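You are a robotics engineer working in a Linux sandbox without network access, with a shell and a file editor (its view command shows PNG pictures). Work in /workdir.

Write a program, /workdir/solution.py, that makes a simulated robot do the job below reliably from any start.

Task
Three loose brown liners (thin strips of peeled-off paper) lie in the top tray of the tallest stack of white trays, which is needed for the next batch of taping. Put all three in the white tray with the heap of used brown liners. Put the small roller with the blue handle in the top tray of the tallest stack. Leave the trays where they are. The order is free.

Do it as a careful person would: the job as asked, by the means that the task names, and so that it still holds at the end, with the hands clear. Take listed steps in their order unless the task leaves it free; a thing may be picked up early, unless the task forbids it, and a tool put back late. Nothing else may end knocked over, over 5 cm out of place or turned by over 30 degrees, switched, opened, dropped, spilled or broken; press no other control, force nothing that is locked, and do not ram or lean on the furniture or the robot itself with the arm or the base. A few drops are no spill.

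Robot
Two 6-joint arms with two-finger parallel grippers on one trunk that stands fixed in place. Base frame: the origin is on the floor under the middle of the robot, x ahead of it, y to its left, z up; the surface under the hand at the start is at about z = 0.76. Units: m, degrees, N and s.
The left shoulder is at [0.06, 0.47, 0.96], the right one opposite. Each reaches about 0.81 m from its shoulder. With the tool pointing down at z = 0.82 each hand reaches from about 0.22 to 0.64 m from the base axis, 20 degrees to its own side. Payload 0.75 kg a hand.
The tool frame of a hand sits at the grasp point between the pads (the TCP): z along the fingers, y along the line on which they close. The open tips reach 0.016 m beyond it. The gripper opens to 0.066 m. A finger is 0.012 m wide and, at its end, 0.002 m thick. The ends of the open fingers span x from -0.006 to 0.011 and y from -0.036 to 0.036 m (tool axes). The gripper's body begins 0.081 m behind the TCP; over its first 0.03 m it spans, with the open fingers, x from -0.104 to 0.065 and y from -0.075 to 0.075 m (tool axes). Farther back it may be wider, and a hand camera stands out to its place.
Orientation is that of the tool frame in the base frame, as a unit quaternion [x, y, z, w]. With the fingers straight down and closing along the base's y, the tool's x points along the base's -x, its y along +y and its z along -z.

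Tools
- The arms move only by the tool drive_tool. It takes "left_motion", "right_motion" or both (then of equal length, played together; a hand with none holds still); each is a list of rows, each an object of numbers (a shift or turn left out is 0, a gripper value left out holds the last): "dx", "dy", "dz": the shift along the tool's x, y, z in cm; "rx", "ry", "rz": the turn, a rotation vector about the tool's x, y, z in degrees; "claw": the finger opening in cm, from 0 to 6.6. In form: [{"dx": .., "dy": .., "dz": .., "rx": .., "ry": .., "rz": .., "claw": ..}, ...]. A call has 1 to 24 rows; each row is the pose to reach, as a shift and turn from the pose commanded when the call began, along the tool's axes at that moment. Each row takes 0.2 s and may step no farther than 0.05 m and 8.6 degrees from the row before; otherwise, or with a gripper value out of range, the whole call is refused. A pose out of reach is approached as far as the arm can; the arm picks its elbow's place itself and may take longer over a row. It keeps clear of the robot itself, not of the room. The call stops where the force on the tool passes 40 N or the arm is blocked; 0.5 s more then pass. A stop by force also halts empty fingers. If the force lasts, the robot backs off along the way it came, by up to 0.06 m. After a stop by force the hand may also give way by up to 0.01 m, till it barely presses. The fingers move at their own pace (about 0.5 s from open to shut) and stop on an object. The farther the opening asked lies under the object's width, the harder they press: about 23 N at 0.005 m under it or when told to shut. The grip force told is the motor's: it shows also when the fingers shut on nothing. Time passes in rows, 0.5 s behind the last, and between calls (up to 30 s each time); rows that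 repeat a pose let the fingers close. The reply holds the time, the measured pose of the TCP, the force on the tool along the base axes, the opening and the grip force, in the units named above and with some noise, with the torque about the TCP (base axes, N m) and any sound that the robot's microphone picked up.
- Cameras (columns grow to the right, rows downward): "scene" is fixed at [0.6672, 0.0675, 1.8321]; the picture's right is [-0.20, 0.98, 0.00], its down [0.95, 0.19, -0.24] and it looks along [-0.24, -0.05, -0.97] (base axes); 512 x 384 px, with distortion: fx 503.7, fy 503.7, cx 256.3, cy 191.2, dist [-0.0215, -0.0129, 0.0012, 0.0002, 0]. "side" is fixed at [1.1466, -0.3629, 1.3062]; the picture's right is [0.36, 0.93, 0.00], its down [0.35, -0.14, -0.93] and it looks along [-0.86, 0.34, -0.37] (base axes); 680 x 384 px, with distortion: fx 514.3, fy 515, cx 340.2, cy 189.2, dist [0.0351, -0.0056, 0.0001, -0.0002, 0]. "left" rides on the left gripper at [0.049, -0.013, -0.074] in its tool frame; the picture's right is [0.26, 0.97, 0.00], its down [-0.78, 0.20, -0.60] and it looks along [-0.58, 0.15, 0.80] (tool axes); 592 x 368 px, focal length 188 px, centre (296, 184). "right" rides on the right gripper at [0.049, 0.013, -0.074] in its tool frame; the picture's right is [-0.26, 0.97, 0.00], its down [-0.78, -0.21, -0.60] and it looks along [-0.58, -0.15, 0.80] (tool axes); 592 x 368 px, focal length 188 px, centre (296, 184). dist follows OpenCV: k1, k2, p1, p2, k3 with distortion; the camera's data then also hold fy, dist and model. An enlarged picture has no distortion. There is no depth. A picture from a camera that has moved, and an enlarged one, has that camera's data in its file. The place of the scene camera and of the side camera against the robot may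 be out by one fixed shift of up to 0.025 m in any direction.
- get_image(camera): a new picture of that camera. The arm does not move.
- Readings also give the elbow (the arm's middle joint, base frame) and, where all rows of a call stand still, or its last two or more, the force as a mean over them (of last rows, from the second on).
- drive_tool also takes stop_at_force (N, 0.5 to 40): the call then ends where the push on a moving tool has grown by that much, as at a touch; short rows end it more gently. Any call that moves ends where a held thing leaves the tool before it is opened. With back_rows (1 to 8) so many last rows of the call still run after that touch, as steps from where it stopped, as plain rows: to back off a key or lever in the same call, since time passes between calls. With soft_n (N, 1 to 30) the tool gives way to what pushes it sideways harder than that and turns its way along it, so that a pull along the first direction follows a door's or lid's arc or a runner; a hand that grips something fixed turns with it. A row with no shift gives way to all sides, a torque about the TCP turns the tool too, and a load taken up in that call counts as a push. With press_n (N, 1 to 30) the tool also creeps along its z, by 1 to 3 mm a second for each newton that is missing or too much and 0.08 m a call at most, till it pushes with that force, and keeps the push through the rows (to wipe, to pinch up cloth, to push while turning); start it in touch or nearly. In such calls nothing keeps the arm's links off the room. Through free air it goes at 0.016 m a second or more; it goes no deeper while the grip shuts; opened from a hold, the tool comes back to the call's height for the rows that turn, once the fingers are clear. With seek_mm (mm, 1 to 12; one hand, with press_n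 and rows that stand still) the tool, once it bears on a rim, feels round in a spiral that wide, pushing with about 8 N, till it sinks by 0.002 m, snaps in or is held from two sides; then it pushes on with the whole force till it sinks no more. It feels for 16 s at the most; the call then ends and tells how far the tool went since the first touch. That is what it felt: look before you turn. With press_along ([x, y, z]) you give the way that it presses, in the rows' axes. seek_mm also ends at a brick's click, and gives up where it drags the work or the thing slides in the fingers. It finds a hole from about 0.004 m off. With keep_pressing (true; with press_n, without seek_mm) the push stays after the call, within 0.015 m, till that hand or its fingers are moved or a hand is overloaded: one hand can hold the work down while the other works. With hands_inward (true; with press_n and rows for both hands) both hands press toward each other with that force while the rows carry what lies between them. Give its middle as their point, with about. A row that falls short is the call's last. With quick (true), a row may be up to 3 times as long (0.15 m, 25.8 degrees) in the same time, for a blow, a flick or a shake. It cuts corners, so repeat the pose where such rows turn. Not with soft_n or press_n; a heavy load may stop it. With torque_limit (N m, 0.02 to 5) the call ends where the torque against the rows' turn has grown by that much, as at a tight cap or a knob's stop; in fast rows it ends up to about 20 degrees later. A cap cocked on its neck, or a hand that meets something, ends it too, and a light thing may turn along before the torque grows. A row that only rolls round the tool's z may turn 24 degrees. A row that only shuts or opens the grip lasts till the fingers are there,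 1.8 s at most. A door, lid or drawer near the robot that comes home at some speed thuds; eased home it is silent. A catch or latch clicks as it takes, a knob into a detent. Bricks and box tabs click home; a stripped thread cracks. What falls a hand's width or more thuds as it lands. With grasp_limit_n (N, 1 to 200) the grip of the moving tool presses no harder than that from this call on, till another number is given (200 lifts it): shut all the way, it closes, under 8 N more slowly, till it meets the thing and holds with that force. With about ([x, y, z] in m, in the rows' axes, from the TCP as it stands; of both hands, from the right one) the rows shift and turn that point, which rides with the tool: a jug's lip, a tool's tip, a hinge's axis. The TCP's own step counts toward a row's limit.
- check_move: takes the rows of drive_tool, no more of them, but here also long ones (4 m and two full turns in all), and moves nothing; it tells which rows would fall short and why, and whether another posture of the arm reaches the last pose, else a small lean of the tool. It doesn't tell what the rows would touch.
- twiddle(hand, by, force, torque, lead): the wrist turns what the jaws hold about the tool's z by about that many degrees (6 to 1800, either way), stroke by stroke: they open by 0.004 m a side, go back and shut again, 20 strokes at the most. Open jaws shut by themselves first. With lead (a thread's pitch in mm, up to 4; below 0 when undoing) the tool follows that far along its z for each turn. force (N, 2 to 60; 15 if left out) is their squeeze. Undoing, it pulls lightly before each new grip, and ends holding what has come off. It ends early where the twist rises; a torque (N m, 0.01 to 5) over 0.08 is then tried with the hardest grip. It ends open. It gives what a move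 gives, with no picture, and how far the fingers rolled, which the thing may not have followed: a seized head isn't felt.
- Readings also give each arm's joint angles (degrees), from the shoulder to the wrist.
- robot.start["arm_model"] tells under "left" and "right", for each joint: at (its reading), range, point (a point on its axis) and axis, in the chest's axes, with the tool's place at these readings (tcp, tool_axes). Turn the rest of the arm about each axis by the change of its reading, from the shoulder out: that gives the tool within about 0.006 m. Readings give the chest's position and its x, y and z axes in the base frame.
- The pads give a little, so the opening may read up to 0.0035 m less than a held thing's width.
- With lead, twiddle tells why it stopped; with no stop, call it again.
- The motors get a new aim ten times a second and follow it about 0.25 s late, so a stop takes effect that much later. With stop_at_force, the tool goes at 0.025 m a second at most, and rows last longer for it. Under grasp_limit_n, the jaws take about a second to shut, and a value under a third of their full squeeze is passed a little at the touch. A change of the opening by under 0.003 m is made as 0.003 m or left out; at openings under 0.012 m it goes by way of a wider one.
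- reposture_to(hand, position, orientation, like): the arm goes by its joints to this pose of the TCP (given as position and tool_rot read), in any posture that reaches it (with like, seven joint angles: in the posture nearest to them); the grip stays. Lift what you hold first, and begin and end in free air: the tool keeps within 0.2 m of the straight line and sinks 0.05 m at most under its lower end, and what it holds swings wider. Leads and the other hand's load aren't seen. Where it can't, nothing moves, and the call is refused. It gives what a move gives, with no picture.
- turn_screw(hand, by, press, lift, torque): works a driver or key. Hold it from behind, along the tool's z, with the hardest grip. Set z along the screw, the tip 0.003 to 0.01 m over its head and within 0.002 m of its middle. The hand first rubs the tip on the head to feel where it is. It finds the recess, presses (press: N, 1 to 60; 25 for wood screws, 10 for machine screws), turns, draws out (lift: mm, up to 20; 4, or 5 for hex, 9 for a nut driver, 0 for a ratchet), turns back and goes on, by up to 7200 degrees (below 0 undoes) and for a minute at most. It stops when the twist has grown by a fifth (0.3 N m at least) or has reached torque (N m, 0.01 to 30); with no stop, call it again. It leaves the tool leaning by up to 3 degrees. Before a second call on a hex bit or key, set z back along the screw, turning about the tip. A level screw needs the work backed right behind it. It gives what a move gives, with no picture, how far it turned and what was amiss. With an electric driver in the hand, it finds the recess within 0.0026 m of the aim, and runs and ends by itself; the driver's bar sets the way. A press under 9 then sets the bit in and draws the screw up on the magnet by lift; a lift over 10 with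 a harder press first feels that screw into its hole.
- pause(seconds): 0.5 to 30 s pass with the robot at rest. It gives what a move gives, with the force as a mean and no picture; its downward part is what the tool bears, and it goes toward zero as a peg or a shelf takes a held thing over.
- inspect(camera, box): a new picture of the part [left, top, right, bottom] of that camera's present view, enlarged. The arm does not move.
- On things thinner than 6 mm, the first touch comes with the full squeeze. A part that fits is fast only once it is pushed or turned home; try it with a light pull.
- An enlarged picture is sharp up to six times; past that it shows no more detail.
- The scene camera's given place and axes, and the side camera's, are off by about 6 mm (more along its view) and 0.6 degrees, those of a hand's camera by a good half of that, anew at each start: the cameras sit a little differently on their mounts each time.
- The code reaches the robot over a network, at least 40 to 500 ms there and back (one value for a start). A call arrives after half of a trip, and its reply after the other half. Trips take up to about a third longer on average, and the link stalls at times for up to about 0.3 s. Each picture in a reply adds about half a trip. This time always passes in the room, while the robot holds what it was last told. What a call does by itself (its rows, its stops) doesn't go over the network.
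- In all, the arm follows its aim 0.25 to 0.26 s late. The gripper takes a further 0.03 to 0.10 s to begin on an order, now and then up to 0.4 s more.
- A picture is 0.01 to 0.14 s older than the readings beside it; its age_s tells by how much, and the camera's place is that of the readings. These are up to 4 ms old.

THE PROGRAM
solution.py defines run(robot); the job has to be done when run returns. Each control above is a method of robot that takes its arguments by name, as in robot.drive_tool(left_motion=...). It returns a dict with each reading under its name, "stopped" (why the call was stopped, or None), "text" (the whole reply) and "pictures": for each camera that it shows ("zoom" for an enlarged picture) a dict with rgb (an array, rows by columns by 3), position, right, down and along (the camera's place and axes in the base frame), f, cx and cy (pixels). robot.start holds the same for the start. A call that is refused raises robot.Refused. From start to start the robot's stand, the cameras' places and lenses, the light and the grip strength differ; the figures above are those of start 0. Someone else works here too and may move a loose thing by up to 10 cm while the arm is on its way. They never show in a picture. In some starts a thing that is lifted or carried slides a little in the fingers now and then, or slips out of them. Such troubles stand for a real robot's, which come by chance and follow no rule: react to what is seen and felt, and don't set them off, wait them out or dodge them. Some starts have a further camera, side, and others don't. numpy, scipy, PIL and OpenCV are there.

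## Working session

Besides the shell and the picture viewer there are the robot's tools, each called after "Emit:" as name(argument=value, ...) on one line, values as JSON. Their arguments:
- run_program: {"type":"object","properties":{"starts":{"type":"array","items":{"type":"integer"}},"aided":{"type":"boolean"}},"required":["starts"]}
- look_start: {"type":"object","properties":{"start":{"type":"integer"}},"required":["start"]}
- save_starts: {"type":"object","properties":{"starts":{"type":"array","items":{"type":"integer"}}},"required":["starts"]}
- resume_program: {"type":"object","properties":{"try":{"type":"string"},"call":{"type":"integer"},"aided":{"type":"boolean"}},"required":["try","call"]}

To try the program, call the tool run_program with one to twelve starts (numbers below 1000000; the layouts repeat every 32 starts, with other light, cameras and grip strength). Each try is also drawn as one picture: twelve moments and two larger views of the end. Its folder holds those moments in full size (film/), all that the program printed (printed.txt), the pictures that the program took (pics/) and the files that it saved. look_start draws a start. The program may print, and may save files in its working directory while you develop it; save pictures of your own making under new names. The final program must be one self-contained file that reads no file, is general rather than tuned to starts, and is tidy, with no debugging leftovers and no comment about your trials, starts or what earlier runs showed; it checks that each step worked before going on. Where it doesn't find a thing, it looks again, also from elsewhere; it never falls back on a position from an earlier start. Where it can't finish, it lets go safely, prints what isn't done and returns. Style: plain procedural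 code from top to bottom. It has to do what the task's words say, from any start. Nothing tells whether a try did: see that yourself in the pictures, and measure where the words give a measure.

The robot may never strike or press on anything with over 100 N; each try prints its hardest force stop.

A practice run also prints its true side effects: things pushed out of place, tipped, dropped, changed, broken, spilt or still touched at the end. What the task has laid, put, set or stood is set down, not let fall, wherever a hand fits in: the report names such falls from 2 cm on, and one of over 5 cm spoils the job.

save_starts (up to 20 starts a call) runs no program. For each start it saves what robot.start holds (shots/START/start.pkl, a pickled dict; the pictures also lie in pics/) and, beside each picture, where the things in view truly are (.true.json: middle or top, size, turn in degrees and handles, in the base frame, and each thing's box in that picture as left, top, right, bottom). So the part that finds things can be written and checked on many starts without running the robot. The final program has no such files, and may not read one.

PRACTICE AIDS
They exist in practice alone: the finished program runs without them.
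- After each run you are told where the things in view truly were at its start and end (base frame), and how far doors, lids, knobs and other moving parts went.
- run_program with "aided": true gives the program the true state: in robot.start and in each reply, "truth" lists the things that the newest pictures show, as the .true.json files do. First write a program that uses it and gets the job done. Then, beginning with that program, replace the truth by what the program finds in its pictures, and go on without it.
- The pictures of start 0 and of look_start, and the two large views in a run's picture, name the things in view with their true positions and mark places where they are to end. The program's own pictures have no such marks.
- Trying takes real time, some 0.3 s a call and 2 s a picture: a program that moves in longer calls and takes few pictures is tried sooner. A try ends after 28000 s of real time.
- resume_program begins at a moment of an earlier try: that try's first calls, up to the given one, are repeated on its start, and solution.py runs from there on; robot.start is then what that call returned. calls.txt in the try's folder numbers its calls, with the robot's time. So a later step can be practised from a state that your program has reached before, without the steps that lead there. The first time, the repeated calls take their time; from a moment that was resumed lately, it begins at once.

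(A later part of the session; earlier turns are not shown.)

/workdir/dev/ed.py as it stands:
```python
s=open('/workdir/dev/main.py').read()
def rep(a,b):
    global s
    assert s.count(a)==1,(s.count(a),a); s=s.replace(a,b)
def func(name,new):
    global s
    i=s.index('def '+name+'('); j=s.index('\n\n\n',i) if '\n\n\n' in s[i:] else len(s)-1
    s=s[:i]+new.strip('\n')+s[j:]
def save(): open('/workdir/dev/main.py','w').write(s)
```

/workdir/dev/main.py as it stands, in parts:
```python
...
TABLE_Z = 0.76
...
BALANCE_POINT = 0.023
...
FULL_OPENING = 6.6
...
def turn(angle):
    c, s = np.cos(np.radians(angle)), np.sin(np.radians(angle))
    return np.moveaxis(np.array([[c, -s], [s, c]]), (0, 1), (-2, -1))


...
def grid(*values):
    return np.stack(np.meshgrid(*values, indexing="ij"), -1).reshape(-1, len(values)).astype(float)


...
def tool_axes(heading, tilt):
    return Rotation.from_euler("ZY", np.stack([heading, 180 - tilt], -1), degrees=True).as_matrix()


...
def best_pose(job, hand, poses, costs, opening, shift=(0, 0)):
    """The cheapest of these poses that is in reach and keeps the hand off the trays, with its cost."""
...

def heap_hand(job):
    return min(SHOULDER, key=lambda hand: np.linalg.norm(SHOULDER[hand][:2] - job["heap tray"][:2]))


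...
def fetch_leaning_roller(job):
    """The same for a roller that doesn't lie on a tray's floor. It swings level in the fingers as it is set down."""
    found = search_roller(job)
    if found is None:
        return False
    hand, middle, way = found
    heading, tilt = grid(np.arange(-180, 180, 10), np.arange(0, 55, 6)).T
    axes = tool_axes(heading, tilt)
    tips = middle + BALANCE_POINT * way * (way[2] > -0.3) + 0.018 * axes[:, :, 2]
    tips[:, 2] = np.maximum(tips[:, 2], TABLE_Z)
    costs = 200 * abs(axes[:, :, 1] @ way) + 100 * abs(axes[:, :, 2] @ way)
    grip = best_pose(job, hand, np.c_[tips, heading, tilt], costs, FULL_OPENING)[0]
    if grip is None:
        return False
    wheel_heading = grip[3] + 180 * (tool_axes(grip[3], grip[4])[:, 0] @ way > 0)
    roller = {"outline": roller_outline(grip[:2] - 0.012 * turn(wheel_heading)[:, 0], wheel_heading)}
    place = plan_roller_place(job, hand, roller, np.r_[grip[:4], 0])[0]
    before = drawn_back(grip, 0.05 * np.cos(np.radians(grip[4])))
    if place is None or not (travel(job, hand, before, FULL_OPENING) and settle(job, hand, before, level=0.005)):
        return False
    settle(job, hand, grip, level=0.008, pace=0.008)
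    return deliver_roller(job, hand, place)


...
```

Emit:
resume_program(try="011_start11", call=73)

```text
start 11: the program ran to its end; ended at 467 s after 186 calls; force stops 0; side effects: roller was dropped, not set down; tape roller was let fall 18 cm into its place; picture: runs/014_start11/film.png
truly, at the start (base frame, m): used liner middle [0.386, 0.013, 0.92], its own corners [[0.399, 0.038, 0.922], [0.359, 0.005, 0.92], [0.373, -0.012, 0.92], [0.413, 0.022, 0.922]], 100% lying open; liner tray middle [0.434, 0.299, 0.768], turned -85.0 degrees; used liner middle [0.545, 0.02, 0.921], its own corners [[0.499, 0.043, 0.919], [0.576, -0.019, 0.926], [0.59, -0.002, 0.926], [0.513, 0.06, 0.919]], 100% lying open; used liner middle [0.395, -0.076, 0.921], its own corners [[0.387, -0.043, 0.92], [0.381, -0.106, 0.924], [0.403, -0.108, 0.924], [0.409, -0.045, 0.92]], 100% lying open; tape roller middle [0.43, -0.319, 0.811], turned -84.0 degrees; work tray middle [0.472, -0.021, 0.925], turned -86.0 degrees; battery tray middle [0.471, -0.021, 0.912], turned -86.0 degrees; battery tray middle [0.472, -0.02, 0.899], turned -86.0 degrees; battery tray middle [0.472, -0.02, 0.886], turned -86.0 degrees; battery tray middle [0.473, -0.02, 0.873], turned -86.0 degrees; battery tray middle [0.472, -0.02, 0.86], turned -86.0 degrees; battery tray middle [0.471, -0.02, 0.847], turned -86.0 degrees; used liner middle [0.469, 0.367, 0.77], its own corners [[0.453, 0.392, 0.767], [0.464, 0.339, 0.777], [0.485, 0.343, 0.776], [0.475, 0.397, 0.765]], 100% lying open; used liner middle [0.469, 0.353, 0.77], its own corners [[0.448, 0.377, 0.768], [0.47, 0.322, 0.776], [0.49, 0.33, 0.774], [0.469, 0.385, 0.767]], 100% lying open; used liner middle [0.455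, 0.377, 0.766], its own corners [[0.435, 0.406, 0.766], [0.454, 0.342, 0.769], [0.475, 0.347, 0.767], [0.456, 0.412, 0.763]], 100% lying open; battery tray middle [0.472, -0.02, 0.834], turned -86.0 degrees
truly, at the end (base frame, m): used liner middle [0.351, 0.286, 0.768], its own corners [[0.328, 0.3, 0.764], [0.366, 0.263, 0.764], [0.371, 0.268, 0.763], [0.336, 0.308, 0.763]], 51% lying open; liner tray middle [0.434, 0.3, 0.768], turned -85.0 degrees; used liner middle [0.315, 0.281, 0.771], its own corners [[0.318, 0.247, 0.788], [0.297, 0.282, 0.776], [0.288, 0.296, 0.763], [0.31, 0.247, 0.771]], 51% lying open; used liner middle [0.352, 0.238, 0.768], its own corners [[0.325, 0.223, 0.763], [0.375, 0.235, 0.777], [0.364, 0.253, 0.772], [0.322, 0.239, 0.763]], 59% lying open; tape roller middle [0.411, -0.192, 0.827], turned -81.0 degrees; work tray middle [0.476, -0.02, 0.924], turned -85.0 degrees; laid tape strip middle [0.316, 0.916, 0.86], turned -86.0 degrees; large tray middle [0.436, 0.671, 0.795], turned -82.0 degrees; large battery tray middle [0.436, 0.672, 0.781], turned -82.0 degrees; large battery tray middle [0.435, 0.672, 0.768], turned -82.0 degrees; plain battery pack middle [0.273, 0.965, 0.857], turned -86.0 degrees; left tray middle [0.381, 0.96, 0.859], turned -86.0 degrees; battery tray middle [0.381, 0.96, 0.846], turned -86.0 degrees; backing paper middle [0.273, 1.002, 0.862], its own corners [[0.297, 1.178, 0.815], [0.147, 0.864, 0.834], [0.247, 0.81, 0.869], [0.407, 1.128, 0.834]], 98% lying open; battery tray middle [0.38, 0.96, 0.833], turned -86.0 degrees; battery tray middle [0.381, 0.96, 0.82], turned -86.0 degrees
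truly, parts that move: lead of pack b one zero two turns from 0 (shut) to 90 (open) degrees: -0.8 at the start, -0.8 to -0.8 on the way, -0.8 at the end; roller wheel turns from 0 (shut) to 360 (open) degrees: 541.6 at the start, 541.6 to 541.6 on the way, 541.6 at the end; left margin of the part-used tape sheet turns from 0 (shut) to 90 (open) degrees: -0 at the start, -0 to -0 on the way, -0 at the end
Not done: the roller isn't in the top tray of the tallest stack.
```

Emit:
resume_program(try="011_start1", call=64)

```text
start 1: the program ran to its end; ended at 374 s after 137 calls; force stops 0; side effects: none; picture: runs/015_start1/film.png
truly, at the start (base frame, m): used liner middle [0.392, 0.023, 0.92], its own corners [[0.409, 0.046, 0.922], [0.364, 0.018, 0.92], [0.376, -0.001, 0.92], [0.421, 0.027, 0.922]], 100% lying open; liner tray middle [0.482, 0.299, 0.768], turned -93.0 degrees; used liner middle [0.551, 0.006, 0.921], its own corners [[0.509, 0.035, 0.919], [0.576, -0.037, 0.926], [0.592, -0.023, 0.926], [0.525, 0.05, 0.919]], 100% lying open; used liner middle [0.388, -0.067, 0.921], its own corners [[0.386, -0.033, 0.92], [0.37, -0.095, 0.924], [0.391, -0.1, 0.924], [0.407, -0.039, 0.92]], 100% lying open; tape roller middle [0.388, -0.313, 0.811], turned -92.0 degrees; work tray middle [0.472, -0.023, 0.925], turned -94.0 degrees; battery tray middle [0.471, -0.023, 0.912], turned -94.0 degrees; battery tray middle [0.472, -0.023, 0.899], turned -94.0 degrees; battery tray middle [0.473, -0.023, 0.886], turned -94.0 degrees; battery tray middle [0.473, -0.023, 0.873], turned -94.0 degrees; battery tray middle [0.473, -0.023, 0.86], turned -94.0 degrees; battery tray middle [0.472, -0.023, 0.847], turned -95.0 degrees;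 battery tray middle [0.473, -0.023, 0.834], turned -95.0 degrees; battery tray middle [0.474, -0.023, 0.821], turned -94.0 degrees; battery tray middle [0.473, -0.023, 0.808], turned -95.0 degrees; battery tray middle [0.472, -0.023, 0.795], turned -94.0 degrees
truly, at the end (base frame, m): used liner middle [0.401, 0.329, 0.773], its own corners [[0.405, 0.352, 0.775], [0.403, 0.318, 0.79], [0.391, 0.315, 0.782], [0.392, 0.339, 0.781]], 51% lying open; liner tray middle [0.479, 0.306, 0.768], turned -94.0 degrees; used liner middle [0.393, 0.309, 0.774], its own corners [[0.373, 0.35, 0.774], [0.394, 0.275, 0.799], [0.415, 0.279, 0.796], [0.389, 0.353, 0.765]], 65% lying open; used liner middle [0.382, 0.261, 0.77], its own corners [[0.354, 0.25, 0.769], [0.393, 0.27, 0.786], [0.4, 0.28, 0.767], [0.354, 0.259, 0.763]], 46% lying open; tape roller middle [0.377, -0.048, 0.932], turned 91.0 degrees; work tray middle [0.477, -0.023, 0.925], turned -95.0 degrees; swollen battery pack middle [0.457, -0.566, 0.765], turned 0.0 degrees; large tray middle [0.539, 0.666, 0.795], turned -90.0 degrees; large battery tray middle [0.538, 0.667, 0.781], turned -90.0 degrees; laid tape strip middle [0.509, -0.527, 0.766], turned 0.0 degrees; large battery tray middle [0.537, 0.667, 0.768], turned -90.0 degrees; side tray middle [0.205, 0.849, 0.698], turned -6.0 degrees; lead of pack b one one one middle [0.531, -0.504, 0.762], turned to -0.0 degrees (shut 0.0, open 90.0)
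truly, parts that move: lead of pack b one one one turns from 0 (shut) to 90 (open) degrees: -0 at the start, -0 to -0 on the way, -0 at the end; roller wheel turns from 0 (shut) to 360 (open) degrees: 32316.3 at the start, 32316.3 to 106552 on the way, 106550 at the end; left margin of the part-used tape sheet turns from 0 (shut) to 90 (open) degrees: -0 at the start, -0 to -0 on the way, -0 at the end
```

```bash
cd /workdir && python dev/sh2.py runs/014* runs/015*
```

```text
== runs/014_start11 Not done: the roller isn't in the top tray of the tallest stack.

4 sur n2 noroller td0.923 15 l (0.39,0.01 h-140 t3) gap2.0/1N td0.763 => N
38 sur n1 noroller td0.926 49 l (0.40,-0.07 h-97 t36) gap2.9/3N STOP@51:left td0.761 => N
74 sur n0 noroller 74 search_liners (<paper [0.413 0.124] z0.760 n901>) td0.763 td0.763 96 l (0.41,0.13 h94 t-33) STOP@97:left gap3.1/0N td0.765 => N
120 sur n0 noroller 128 search_roller (right [ 0.408 -0.165 0.86 ] [ 0.061 -0.471 -0.88 ]) => F
133 sur n0 noroller 137 search_roller (right [ 0.403 -0.167 0.854] [ 0.093 -0.368 -0.925]) => F
142 sur n0 noroller 150 search_roller (right [ 0.408 -0.165 0.861] [ 0.055 -0.474 -0.879]) => F
155 sur n0 noroller 159 search_roller (right [ 0.403 -0.167 0.854] [ 0.09 -0.374 -0.923]) => F
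164 sur n0 noroller 172 search_roller (right [ 0.408 -0.165 0.86 ] [ 0.058 -0.459 -0.887]) => F
177 sur n0 noroller 181 search_roller (right [ 0.404 -0.167 0.853] [ 0.087 -0.38 -0.921]) => F
186 sur n0 noroller 
== runs/015_start1 
4 sur n3 noroller td0.916 15 l (0.54,0.00 h-47 t36) gap3.1/0N td0.760 => N
38 sur n2 noroller td0.912 td0.912 57 l (0.39,-0.08 h-105 t36) gap2.8/0N td0.763 => N
78 sur n1 noroller td0.769 88 l (0.41,0.17 h81 t-24) gap2.5/2N td0.765 => N
112 sur n0 noroller 116 search_roller (right [ 0.377 -0.187 0.804] [-0.035 0.385 0.922]) gap13.9/33N td0.918 => T
137 sur n0 
```

```bash
cd /workdir && python - <<'E'
import sys; sys.path.insert(0,'dev')
from ed import *
rep('''    heading, tilt = grid(np.arange(-180, 180, 10), np.arange(0, 55, 6)).T
    axes = tool_axes(heading, tilt)
    tips = middle + BALANCE_POINT * way * (way[2] > -0.3) + 0.018 * axes[:, :, 2]
    tips[:, 2] = np.maximum(tips[:, 2], TABLE_Z)
    costs = 200 * abs(axes[:, :, 1] @ way) + 100 * abs(axes[:, :, 2] @ way)
    grip = best_pose(job, hand, np.c_[tips, heading, tilt], costs, FULL_OPENING)[0]
''','''    grip = plan_leaning_grip(job, hand, middle, way)
''')
rep('''def heap_hand(job):''','''def plan_leaning_grip(job, hand, middle, way):
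    """A grip square to a handle that points any way, with the fingertips reaching a little past it."""
    along, depth, heading, tilt = grid((0, 0.012, BALANCE_POINT, 0.034), (0.003, 0.008, 0.013, 0.018),
                                       np.arange(-180, 180, 10), np.arange(0, 55, 6)).T
    axes = tool_axes(heading, tilt)
    tips = middle + along[:, None] * way + depth[:, None] * axes[:, :, 2]
    tips[:, 2] = np.maximum(tips[:, 2], TABLE_Z)
    costs = 200 * abs(axes[:, :, 1] @ way) + 100 * abs(axes[:, :, 2] @ way) + 1000 * abs(along - BALANCE_POINT) - 5000 * depth
    return best_pose(job, hand, np.c_[tips, heading, tilt], costs, FULL_OPENING)[0]


def heap_hand(job):''')
rep("grip[:2] - 0.012 * turn(wheel_heading)","grip[:2] - BALANCE_POINT * turn(wheel_heading)")
save()
E
cat dev/main.py dev/wrap.py > solution.py; sed -n '190,196p' runs/014_start11/calls.txt
```

```text
190 363.8 s get_image
191 365.2 s inspect
192 365.7 s inspect
193 366.2 s inspect
194 371.2 s drive_tool
195 371.5 s get_image
196 373.0 s drive_tool
```

Emit:
resume_program(try="014_start11", call=193)

```text
start 11: the program ran to its end; ended at 381 s after 16 calls; force stops 0; side effects: roller was dropped, not set down; tape roller was let fall 18 cm into its place; picture: runs/016_start11/film.png
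truly, at the start (base frame, m): used liner middle [0.386, 0.013, 0.92], its own corners [[0.399, 0.038, 0.922], [0.359, 0.005, 0.92], [0.373, -0.012, 0.92], [0.413, 0.022, 0.922]], 100% lying open; liner tray middle [0.434, 0.299, 0.768], turned -85.0 degrees; used liner middle [0.545, 0.02, 0.921], its own corners [[0.499, 0.043, 0.919], [0.576, -0.019, 0.926], [0.59, -0.002, 0.926], [0.513, 0.06, 0.919]], 100% lying open; used liner middle [0.395, -0.076, 0.921], its own corners [[0.387, -0.043, 0.92], [0.381, -0.106, 0.924], [0.403, -0.108, 0.924], [0.409, -0.045, 0.92]], 100% lying open; tape roller middle [0.43, -0.319, 0.811], turned -84.0 degrees; work tray middle [0.472, -0.021, 0.925], turned -86.0 degrees; battery tray middle [0.471, -0.021, 0.912], turned -86.0 degrees; battery tray middle [0.472, -0.02, 0.899], turned -86.0 degrees; battery tray middle [0.472, -0.02, 0.886], turned -86.0 degrees; battery tray middle [0.473, -0.02, 0.873], turned -86.0 degrees; battery tray middle [0.472, -0.02, 0.86], turned -86.0 degrees; battery tray middle [0.471, -0.02, 0.847], turned -86.0 degrees; used liner middle [0.469, 0.367, 0.77], its own corners [[0.453, 0.392, 0.767], [0.464, 0.339, 0.777], [0.485, 0.343, 0.776], [0.475, 0.397, 0.765]], 100% lying open; used liner middle [0.469, 0.353, 0.77], its own corners [[0.448, 0.377, 0.768], [0.47, 0.322, 0.776], [0.49, 0.33, 0.774], [0.469, 0.385, 0.767]], 100% lying open; used liner middle [0.455, 0.377, 0.766], its own corners [[0.435, 0.406, 0.766], [0.454, 0.342, 0.769], [0.475, 0.347, 0.767], [0.456, 0.412, 0.763]], 100% lying open; battery tray middle [0.472, -0.02, 0.834], turned -86.0 degrees
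truly, at the end (base frame, m): used liner middle [0.351, 0.286, 0.768], its own corners [[0.328, 0.3, 0.764], [0.366, 0.263, 0.764], [0.371, 0.268, 0.763], [0.336, 0.308, 0.763]], 51% lying open; liner tray middle [0.434, 0.3, 0.768], turned -85.0 degrees; used liner middle [0.315, 0.281, 0.771], its own corners [[0.318, 0.247, 0.788], [0.297, 0.282, 0.776], [0.288, 0.296, 0.763], [0.31, 0.247, 0.771]], 51% lying open; used liner middle [0.352, 0.238, 0.768], its own corners [[0.325, 0.223, 0.763], [0.375, 0.235, 0.777], [0.364, 0.253, 0.772], [0.322, 0.239, 0.763]], 59% lying open; tape roller middle [0.411, -0.192, 0.827], turned -81.0 degrees; work tray middle [0.476, -0.02, 0.924], turned -85.0 degrees; laid tape strip middle [0.316, 0.916, 0.86], turned -86.0 degrees; plain battery pack middle [0.273, 0.965, 0.857], turned -86.0 degrees; lead of pack b one zero two middle [0.341, 0.895, 0.856], turned to -0.8 degrees (shut 0.0, open 90.0); side tray middle [0.079, 0.803, 0.698], turned 2.0 degrees; backing paper middle [0.273, 1.002, 0.862], its own corners [[0.297, 1.178, 0.815], [0.147, 0.864, 0.834], [0.247, 0.81, 0.869], [0.407, 1.128, 0.834]], 98% lying open; left tray middle [0.381, 0.96, 0.859], turned -86.0 degrees; battery tray middle [0.381, 0.96, 0.846], turned -86.0 degrees; battery tray middle [0.38, 0.96, 0.833], turned -86.0 degrees
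truly, parts that move: lead of pack b one zero two turns from 0 (shut) to 90 (open) degrees: -0.8 at the start, -0.8 to -0.8 on the way, -0.8 at the end
Not done: the tallest stack and the tray with the heap can't both be seen.
```

Emit:
resume_program(try="011_start3", call=64)

```text
start 3: the program ran to its end; ended at 692 s after 312 calls; force stops 0; side effects: roller was dropped, not set down; tape roller was let fall 23 cm into its place; picture: runs/017_start3/film.png
truly, at the start (base frame, m): used liner middle [0.346, 0.039, 0.92], its own corners [[0.362, 0.062, 0.922], [0.317, 0.034, 0.92], [0.329, 0.015, 0.92], [0.374, 0.044, 0.922]], 100% lying open; liner tray middle [0.43, 0.316, 0.768], turned -92.0 degrees; used liner middle [0.504, 0.025, 0.921], its own corners [[0.462, 0.054, 0.919], [0.53, -0.018, 0.926], [0.546, -0.003, 0.926], [0.478, 0.069, 0.919]], 100% lying open; used liner middle [0.343, -0.051, 0.921], its own corners [[0.34, -0.017, 0.92], [0.325, -0.079, 0.924], [0.346, -0.084, 0.924], [0.361, -0.022, 0.92]], 100% lying open; tape roller middle [0.346, -0.297, 0.811], turned -92.0 degrees; work tray middle [0.426, -0.006, 0.925], turned -93.0 degrees; battery tray middle [0.425, -0.006, 0.912], turned -93.0 degrees; battery tray middle [0.426, -0.005, 0.899], turned -93.0 degrees; battery tray middle [0.427, -0.005, 0.886], turned -93.0 degrees; battery tray middle [0.427, -0.006, 0.873], turned -93.0 degrees; battery tray middle [0.427, -0.006, 0.86], turned -93.0 degrees; battery tray middle [0.426, -0.006, 0.847], turned -94.0 degrees; battery tray middle [0.427, -0.006, 0.834], turned -94.0 degrees; battery tray middle [0.428, -0.006, 0.821], turned -93.0 degrees; used liner middle [0.479, 0.337, 0.772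], its own corners [[0.46, 0.36, 0.771], [0.476, 0.308, 0.777], [0.497, 0.314, 0.776], [0.481, 0.366, 0.77]], 100% lying open; used liner middle [0.472, 0.365, 0.77], its own corners [[0.455, 0.392, 0.768], [0.469, 0.334, 0.776], [0.49, 0.339, 0.774], [0.476, 0.397, 0.767]], 100% lying open
truly, at the end (base frame, m): used liner middle [0.383, 0.285, 0.769], its own corners [[0.398, 0.303, 0.77], [0.359, 0.279, 0.763], [0.36, 0.275, 0.763], [0.395, 0.287, 0.782]], 34% lying open; liner tray middle [0.43, 0.317, 0.768], turned -92.0 degrees; used liner middle [0.342, 0.313, 0.766], its own corners [[0.329, 0.359, 0.774], [0.331, 0.265, 0.766], [0.353, 0.265, 0.766], [0.349, 0.363, 0.769]], 100% lying open; used liner middle [0.358, 0.344, 0.77], its own corners [[0.36, 0.375, 0.765], [0.342, 0.326, 0.773], [0.361, 0.319, 0.78], [0.352, 0.365, 0.783]], 57% lying open; tape roller middle [0.275, -0.148, 0.772], turned -4.0 degrees; work tray middle [0.433, -0.007, 0.925], turned -93.0 degrees; swollen battery pack middle [0.42, -0.549, 0.765], turned 0.0 degrees; large tray middle [0.481, 0.685, 0.795], turned -89.0 degrees; lead of pack b one zero two middle [0.415, 0.919, 0.856], turned to -0.8 degrees (shut 0.0, open 90.0); laid tape strip middle [0.393, 0.943, 0.86], turned -93.0 degrees; large battery tray middle [0.48, 0.685, 0.781], turned -89.0 degrees; large battery tray middle [0.479, 0.685, 0.768], turned -89.0 degrees; laid tape strip middle [0.471, -0.509, 0.766], turned 0.0 degrees; plain battery pack middle [0.357, 0.997, 0.857], turned -93.0 degrees; lead of pack b one one one middle [0.494, -0.485, 0.762], turned to -0.0 degrees (shut 0.0, open 90.0); left tray middle [0.464, 0.979, 0.859], turned -93.0 degrees
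truly, parts that move: lead of pack b one zero two turns from 0 (shut) to 90 (open) degrees: -0.8 at the start, -0.8 to -0.8 on the way, -0.8 at the end; roller wheel turns from 0 (shut) to 360 (open) degrees: -0 at the start, -0.4 to 1.5 on the way, -0.4 at the end; left margin of the part-used tape sheet turns from 0 (shut) to 90 (open) degrees: -0 at the start, -0 to -0 on the way, -0 at the end; lead of pack b one one one turns from 0 (shut) to 90 (open) degrees: -0 at the start, -0 to -0 on the way, -0 at the end
Not done: the roller isn't in the top tray of the tallest stack.
```

Emit:
resume_program(try="011_start7", call=66)

```text
start 7: the program ran to its end; ended at 736 s after 398 calls; force stops 0; side effects: none; picture: runs/018_start7/film.png
truly, at the start (base frame, m): used liner middle [0.345, 0.009, 0.92], its own corners [[0.358, 0.034, 0.922], [0.317, 0.002, 0.92], [0.331, -0.016, 0.92], [0.372, 0.017, 0.922]], 100% lying open; liner tray middle [0.402, 0.294, 0.768], turned -86.0 degrees; used liner middle [0.504, 0.011, 0.921], its own corners [[0.459, 0.035, 0.919], [0.534, -0.029, 0.926], [0.548, -0.013, 0.926], [0.473, 0.052, 0.919]], 100% lying open; used liner middle [0.351, -0.08, 0.921], its own corners [[0.344, -0.047, 0.92], [0.335, -0.11, 0.924], [0.357, -0.113, 0.924], [0.366, -0.05, 0.92]], 100% lying open; tape roller middle [0.378, -0.324, 0.811], turned -86.0 degrees; work tray middle [0.429, -0.027, 0.925], turned -88.0 degrees; battery tray middle [0.428, -0.027, 0.912], turned -88.0 degrees; battery tray middle [0.429, -0.027, 0.899], turned -88.0 degrees; battery tray middle [0.43, -0.027, 0.886], turned -88.0 degrees; battery tray middle [0.43, -0.027, 0.873], turned -88.0 degrees; battery tray middle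 [0.43, -0.027, 0.86], turned -88.0 degrees; battery tray middle [0.429, -0.027, 0.847], turned -88.0 degrees; battery tray middle [0.43, -0.027, 0.834], turned -88.0 degrees; battery tray middle [0.431, -0.027, 0.821], turned -88.0 degrees; battery tray middle [0.43, -0.027, 0.808], turned -88.0 degrees; battery tray middle [0.429, -0.027, 0.795], turned -88.0 degrees
truly, at the end (base frame, m): used liner middle [0.262, 0.125, 0.769], its own corners [[0.286, 0.117, 0.762], [0.245, 0.146, 0.773], [0.234, 0.131, 0.769], [0.283, 0.112, 0.76]], 65% lying open; liner tray middle [0.402, 0.294, 0.768], turned -86.0 degrees; used liner middle [0.296, 0.269, 0.768], its own corners [[0.28, 0.308, 0.783], [0.282, 0.224, 0.765], [0.304, 0.221, 0.766], [0.292, 0.314, 0.771]], 83% lying open; used liner middle [0.334, 0.295, 0.768], its own corners [[0.362, 0.312, 0.768], [0.304, 0.297, 0.779], [0.31, 0.276, 0.777], [0.363, 0.291, 0.767]], 97% lying open; tape roller middle [0.335, -0.027, 0.928], turned -83.0 degrees; work tray middle [0.432, -0.028, 0.925], turned -89.0 degrees; large tray middle [0.417, 0.665, 0.795], turned -84.0 degrees; large battery tray middle [0.416, 0.666, 0.781], turned -83.0 degrees; large battery tray middle [0.415, 0.666, 0.768], turned -83.0 degrees; swollen battery pack middle [0.475, -0.568, 0.765], turned 6.0 degrees; laid tape strip middle [0.523, -0.523, 0.766], turned 6.0 degrees; used liner middle [0.425, 0.371, 0.766], its own corners [[0.406, 0.401, 0.766], [0.423, 0.335, 0.769], [0.444, 0.341, 0.767], [0.428, 0.406, 0.763]], 100% lying open
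truly, parts that move: lead of pack b one zero two turns from 0 (shut) to 90 (open) degrees: -0.8 at the start, -0.8 to -0.8 on the way, -0.8 at the end; roller wheel turns from 0 (shut) to 360 (open) degrees: -0 at the start, -0 to 22.3 on the way, 22.3 at the end; left margin of the part-used tape sheet turns from 0 (shut) to 90 (open) degrees: -0 at the start, -0 to -0 on the way, -0 at the end; lead of pack b one one one turns from 0 (shut) to 90 (open) degrees: -0 at the start, -0 to -0 on the way, -0 at the end
Not done: 1 liner(s) still lie outside the tray with the heap.
```

```bash
cd /workdir && python dev/sh2.py runs/01[678]*
```

```text
== runs/016_start11 Not done: the tallest stack and the tray with the heap can't both be seen.

4 sur n0 FAIL noroller 10 sur n0 FAIL noroller 16 sur n0 FAIL noroller 
== runs/017_start3 Not done: the roller isn't in the top tray of the tallest stack.

5 sur n2 noroller td0.923 17 l (0.34,-0.05 h-104 t21) STOP@18:left gap2.4/2N td0.763 => N
41 sur n2 noroller td0.920 52 l (0.49,0.04 h-47 t21) gap2.4/3N td0.767 => N
77 sur n1 noroller td0.917 90 l (0.35,-0.04 h-166 t-24) STOP@91:left gap3.2/0N td0.764 => N
115 sur n0 noroller 119 search_liners (<paper [0.389 0.173] z0.760 n331>) td0.763 shift[0.005, -0.024] shift[0.003, -0.025] td0.763 shift[0.005, -0.023] 142 l (0.39,0.17 h89 t-24) gap2.8/0N td0.764 => N
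168 sur n0 noroller 172 search_roller (right [ 0.245 -0.139 0.753] [ 0.986 -0.147 0.077]) gap0.0/26N => F
192 sur n0 noroller 196 search_roller (right [ 0.254 -0.149 0.779] [ 0.99 -0.141 0.019]) gap0.0/25N => F
216 sur n0 noroller 220 search_roller (right [ 0.253 -0.147 0.777] [ 0.99 -0.14 0.012]) gap0.0/26N => F
240 sur n0 noroller 244 search_roller (right [ 0.253 -0.147 0.776] [ 0.988 -0.146 0.043]) gap0.0/26N => F
264 sur n0 noroller 268 search_roller (right [ 0.252 -0.146 0.771] [ 0.99 -0.139 0. ]) gap0.0/25N => F
288 sur n0 noroller 292 search_roller (right [ 0.254 -0.147 0.779] [ 0.989 -0.144 0.033]) gap0.0/26N => F
312 sur n0 noroller 
== runs/018_start7 Not done: 1 liner(s) still lie outside the tray with the heap.

4 sur n2 td0.917 15 l (0.49,0.01 h-41 t27) gap2.9/0N NOMATCH td0.759 => N
39 sur n2 td0.916 51 l (0.48,0.04 h-73 t24) STOP@52:left gap2.3/3N td0.760 => N
74 sur n1 td0.913 85 l (0.35,-0.08 h-98 t30) gap2.3/1N td0.760 => N
107 sur n0 107 search_liners (<paper [0.26 0.126] z0.760 n669>) td0.794 121 l (0.25,0.12 h146 t-33) gap2.3/0N shift[-0.057, -0.021] 124LEFT td0.795 => N
144 sur n0 144 search_liners (<paper [0.26 0.126] z0.760 n673>) td0.795 159 l (0.25,0.12 h151 t-33) gap2.5/0N shift[-0.055, -0.021] 162LEFT td0.798 => N
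181 sur n0 181 search_liners (<paper [0.26 0.126] z0.760 n681>) td0.795 195 l (0.26,0.13 h151 t-33) gap3.2/0N shift[-0.053, -0.021] 198LEFT td0.797 => N
219 sur n0 219 search_liners (<paper [0.26 0.126] z0.760 n679>) td0.794 234 l (0.25,0.12 h151 t-33) gap2.1/0N shift[-0.054, -0.022] 237LEFT td0.797 => N
258 sur n0 258 search_liners (<paper [0.26 0.126] z0.760 n671>) td0.794 273 l (0.25,0.13 h151 t-33) gap2.3/0N shift[-0.055, -0.017] 276LEFT td0.797 => N
296 sur n0 296 search_liners (<paper [0.26 0.126] z0.760 n671>) td0.795 312 l (0.26,0.13 h151 t-33) gap2.9/0N shift[-0.053, -0.02] 315LEFT td0.796 => N
335 sur n0 335 search_liners (<paper [0.26 0.126] z0.760 n673>) td0.795 350 l (0.26,0.13 h151 t-33) gap1.9/0N shift[-0.054, -0.018] 353LEFT td0.797 => N
373 sur n0 373 search_liners (<paper [0.26 0.126] z0.760 n668>) td0.801 382 r (0.36,-0.33 h92 t0) gap15.3/31N td0.916 => T
398 sur n0 
```

```bash
cd /workdir && wc -l dev/main.py && cat dev/wrap.py
```

```text
885 dev/main.py


# ---- dev wrapper
import pickle as _pk, traceback as _tb
np.set_printoptions(precision=3,suppress=True,linewidth=200)
_LOG=[];_OUT=[]
def _say(*a): _OUT.append(f"{len(_LOG)-1} "+' '.join(str(x) for x in a))
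def _fmt(v):
    if isinstance(v,dict) and 'points' in v: return f"<{v['colour']} {v['points'].mean(0)} z{v['floor']:.3f} n{len(v['points'])}>"
    if isinstance(v,dict): return ''
    if callable(v): return ''
    if isinstance(v,(list,tuple)): return '('+' '.join(_fmt(x) for x in v)+')'
    if isinstance(v,(float,np.floating)): return f'{v:.4f}'
    return ' '.join(str(v).split())
def _trace(name):
    f=globals()[name]
    def g(*a,**k):
        r=f(*a,**k); x=''
        if name in('survey',) and 'heap' in a[0]:
            j=a[0]; x=f"t {j['reading']['t']} shift {j['camera shift']} trays {_fmt(j['trays'])} liners {_fmt(j['liners'])} roller {_fmt(j['roller'])} heap {len(j['heap'])}"
        elif len(a)>1 and isinstance(a[1],str) and name in('set_fingers','touch_down','ease_up','lay_down'): x=f"tip {fingertips(a[0],a[1])} gap {finger_gap(a[0],a[1])} {a[0]['reading'][a[1]+'_grasp_force']} F {a[0]['reading'][a[1]+'_contact_force']}"
        _say(name,_fmt(a),'->',_fmt(r),x); return r
    globals()[name]=g
for _n in 'survey search_liners search_roller triangulate match left_behind plan_liner_grip plan_liner_place plan_roller_grip plan_roller_place set_fingers touch_down ease_up straddle fetch_liner fetch_roller fetch_leaning_roller'.split():
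    if _n in globals(): _trace(_n)
class _Proxy:
    def __init__(s,r): s.r=r; s.start=r.start; s.Refused=r.Refused; _LOG.append(('start',{},r.start))
    def __getattr__(s,n):
        def f(**k):
            r=getattr(s.r,n)(**k); _LOG.append((n,dict(k,tag=k.get('camera','')+('z' if n=='inspect' else '')),r))
            if r.get('stopped'): _say('STOP',r['stopped'][:110])
            ex=[l for l in r['text'].split('\n') if 'sound' in l or 'thud' in l or 'heard' in l]
            if ex: _say('SOUND',ex)
            return r
        return f
_run=run
def run(robot):
    try: _run(_Proxy(robot))
    finally:
        open('out.txt','w').write('\n'.join(_OUT)+'\n'); _pk.dump(_LOG,open('log.pkl','wb'))
```

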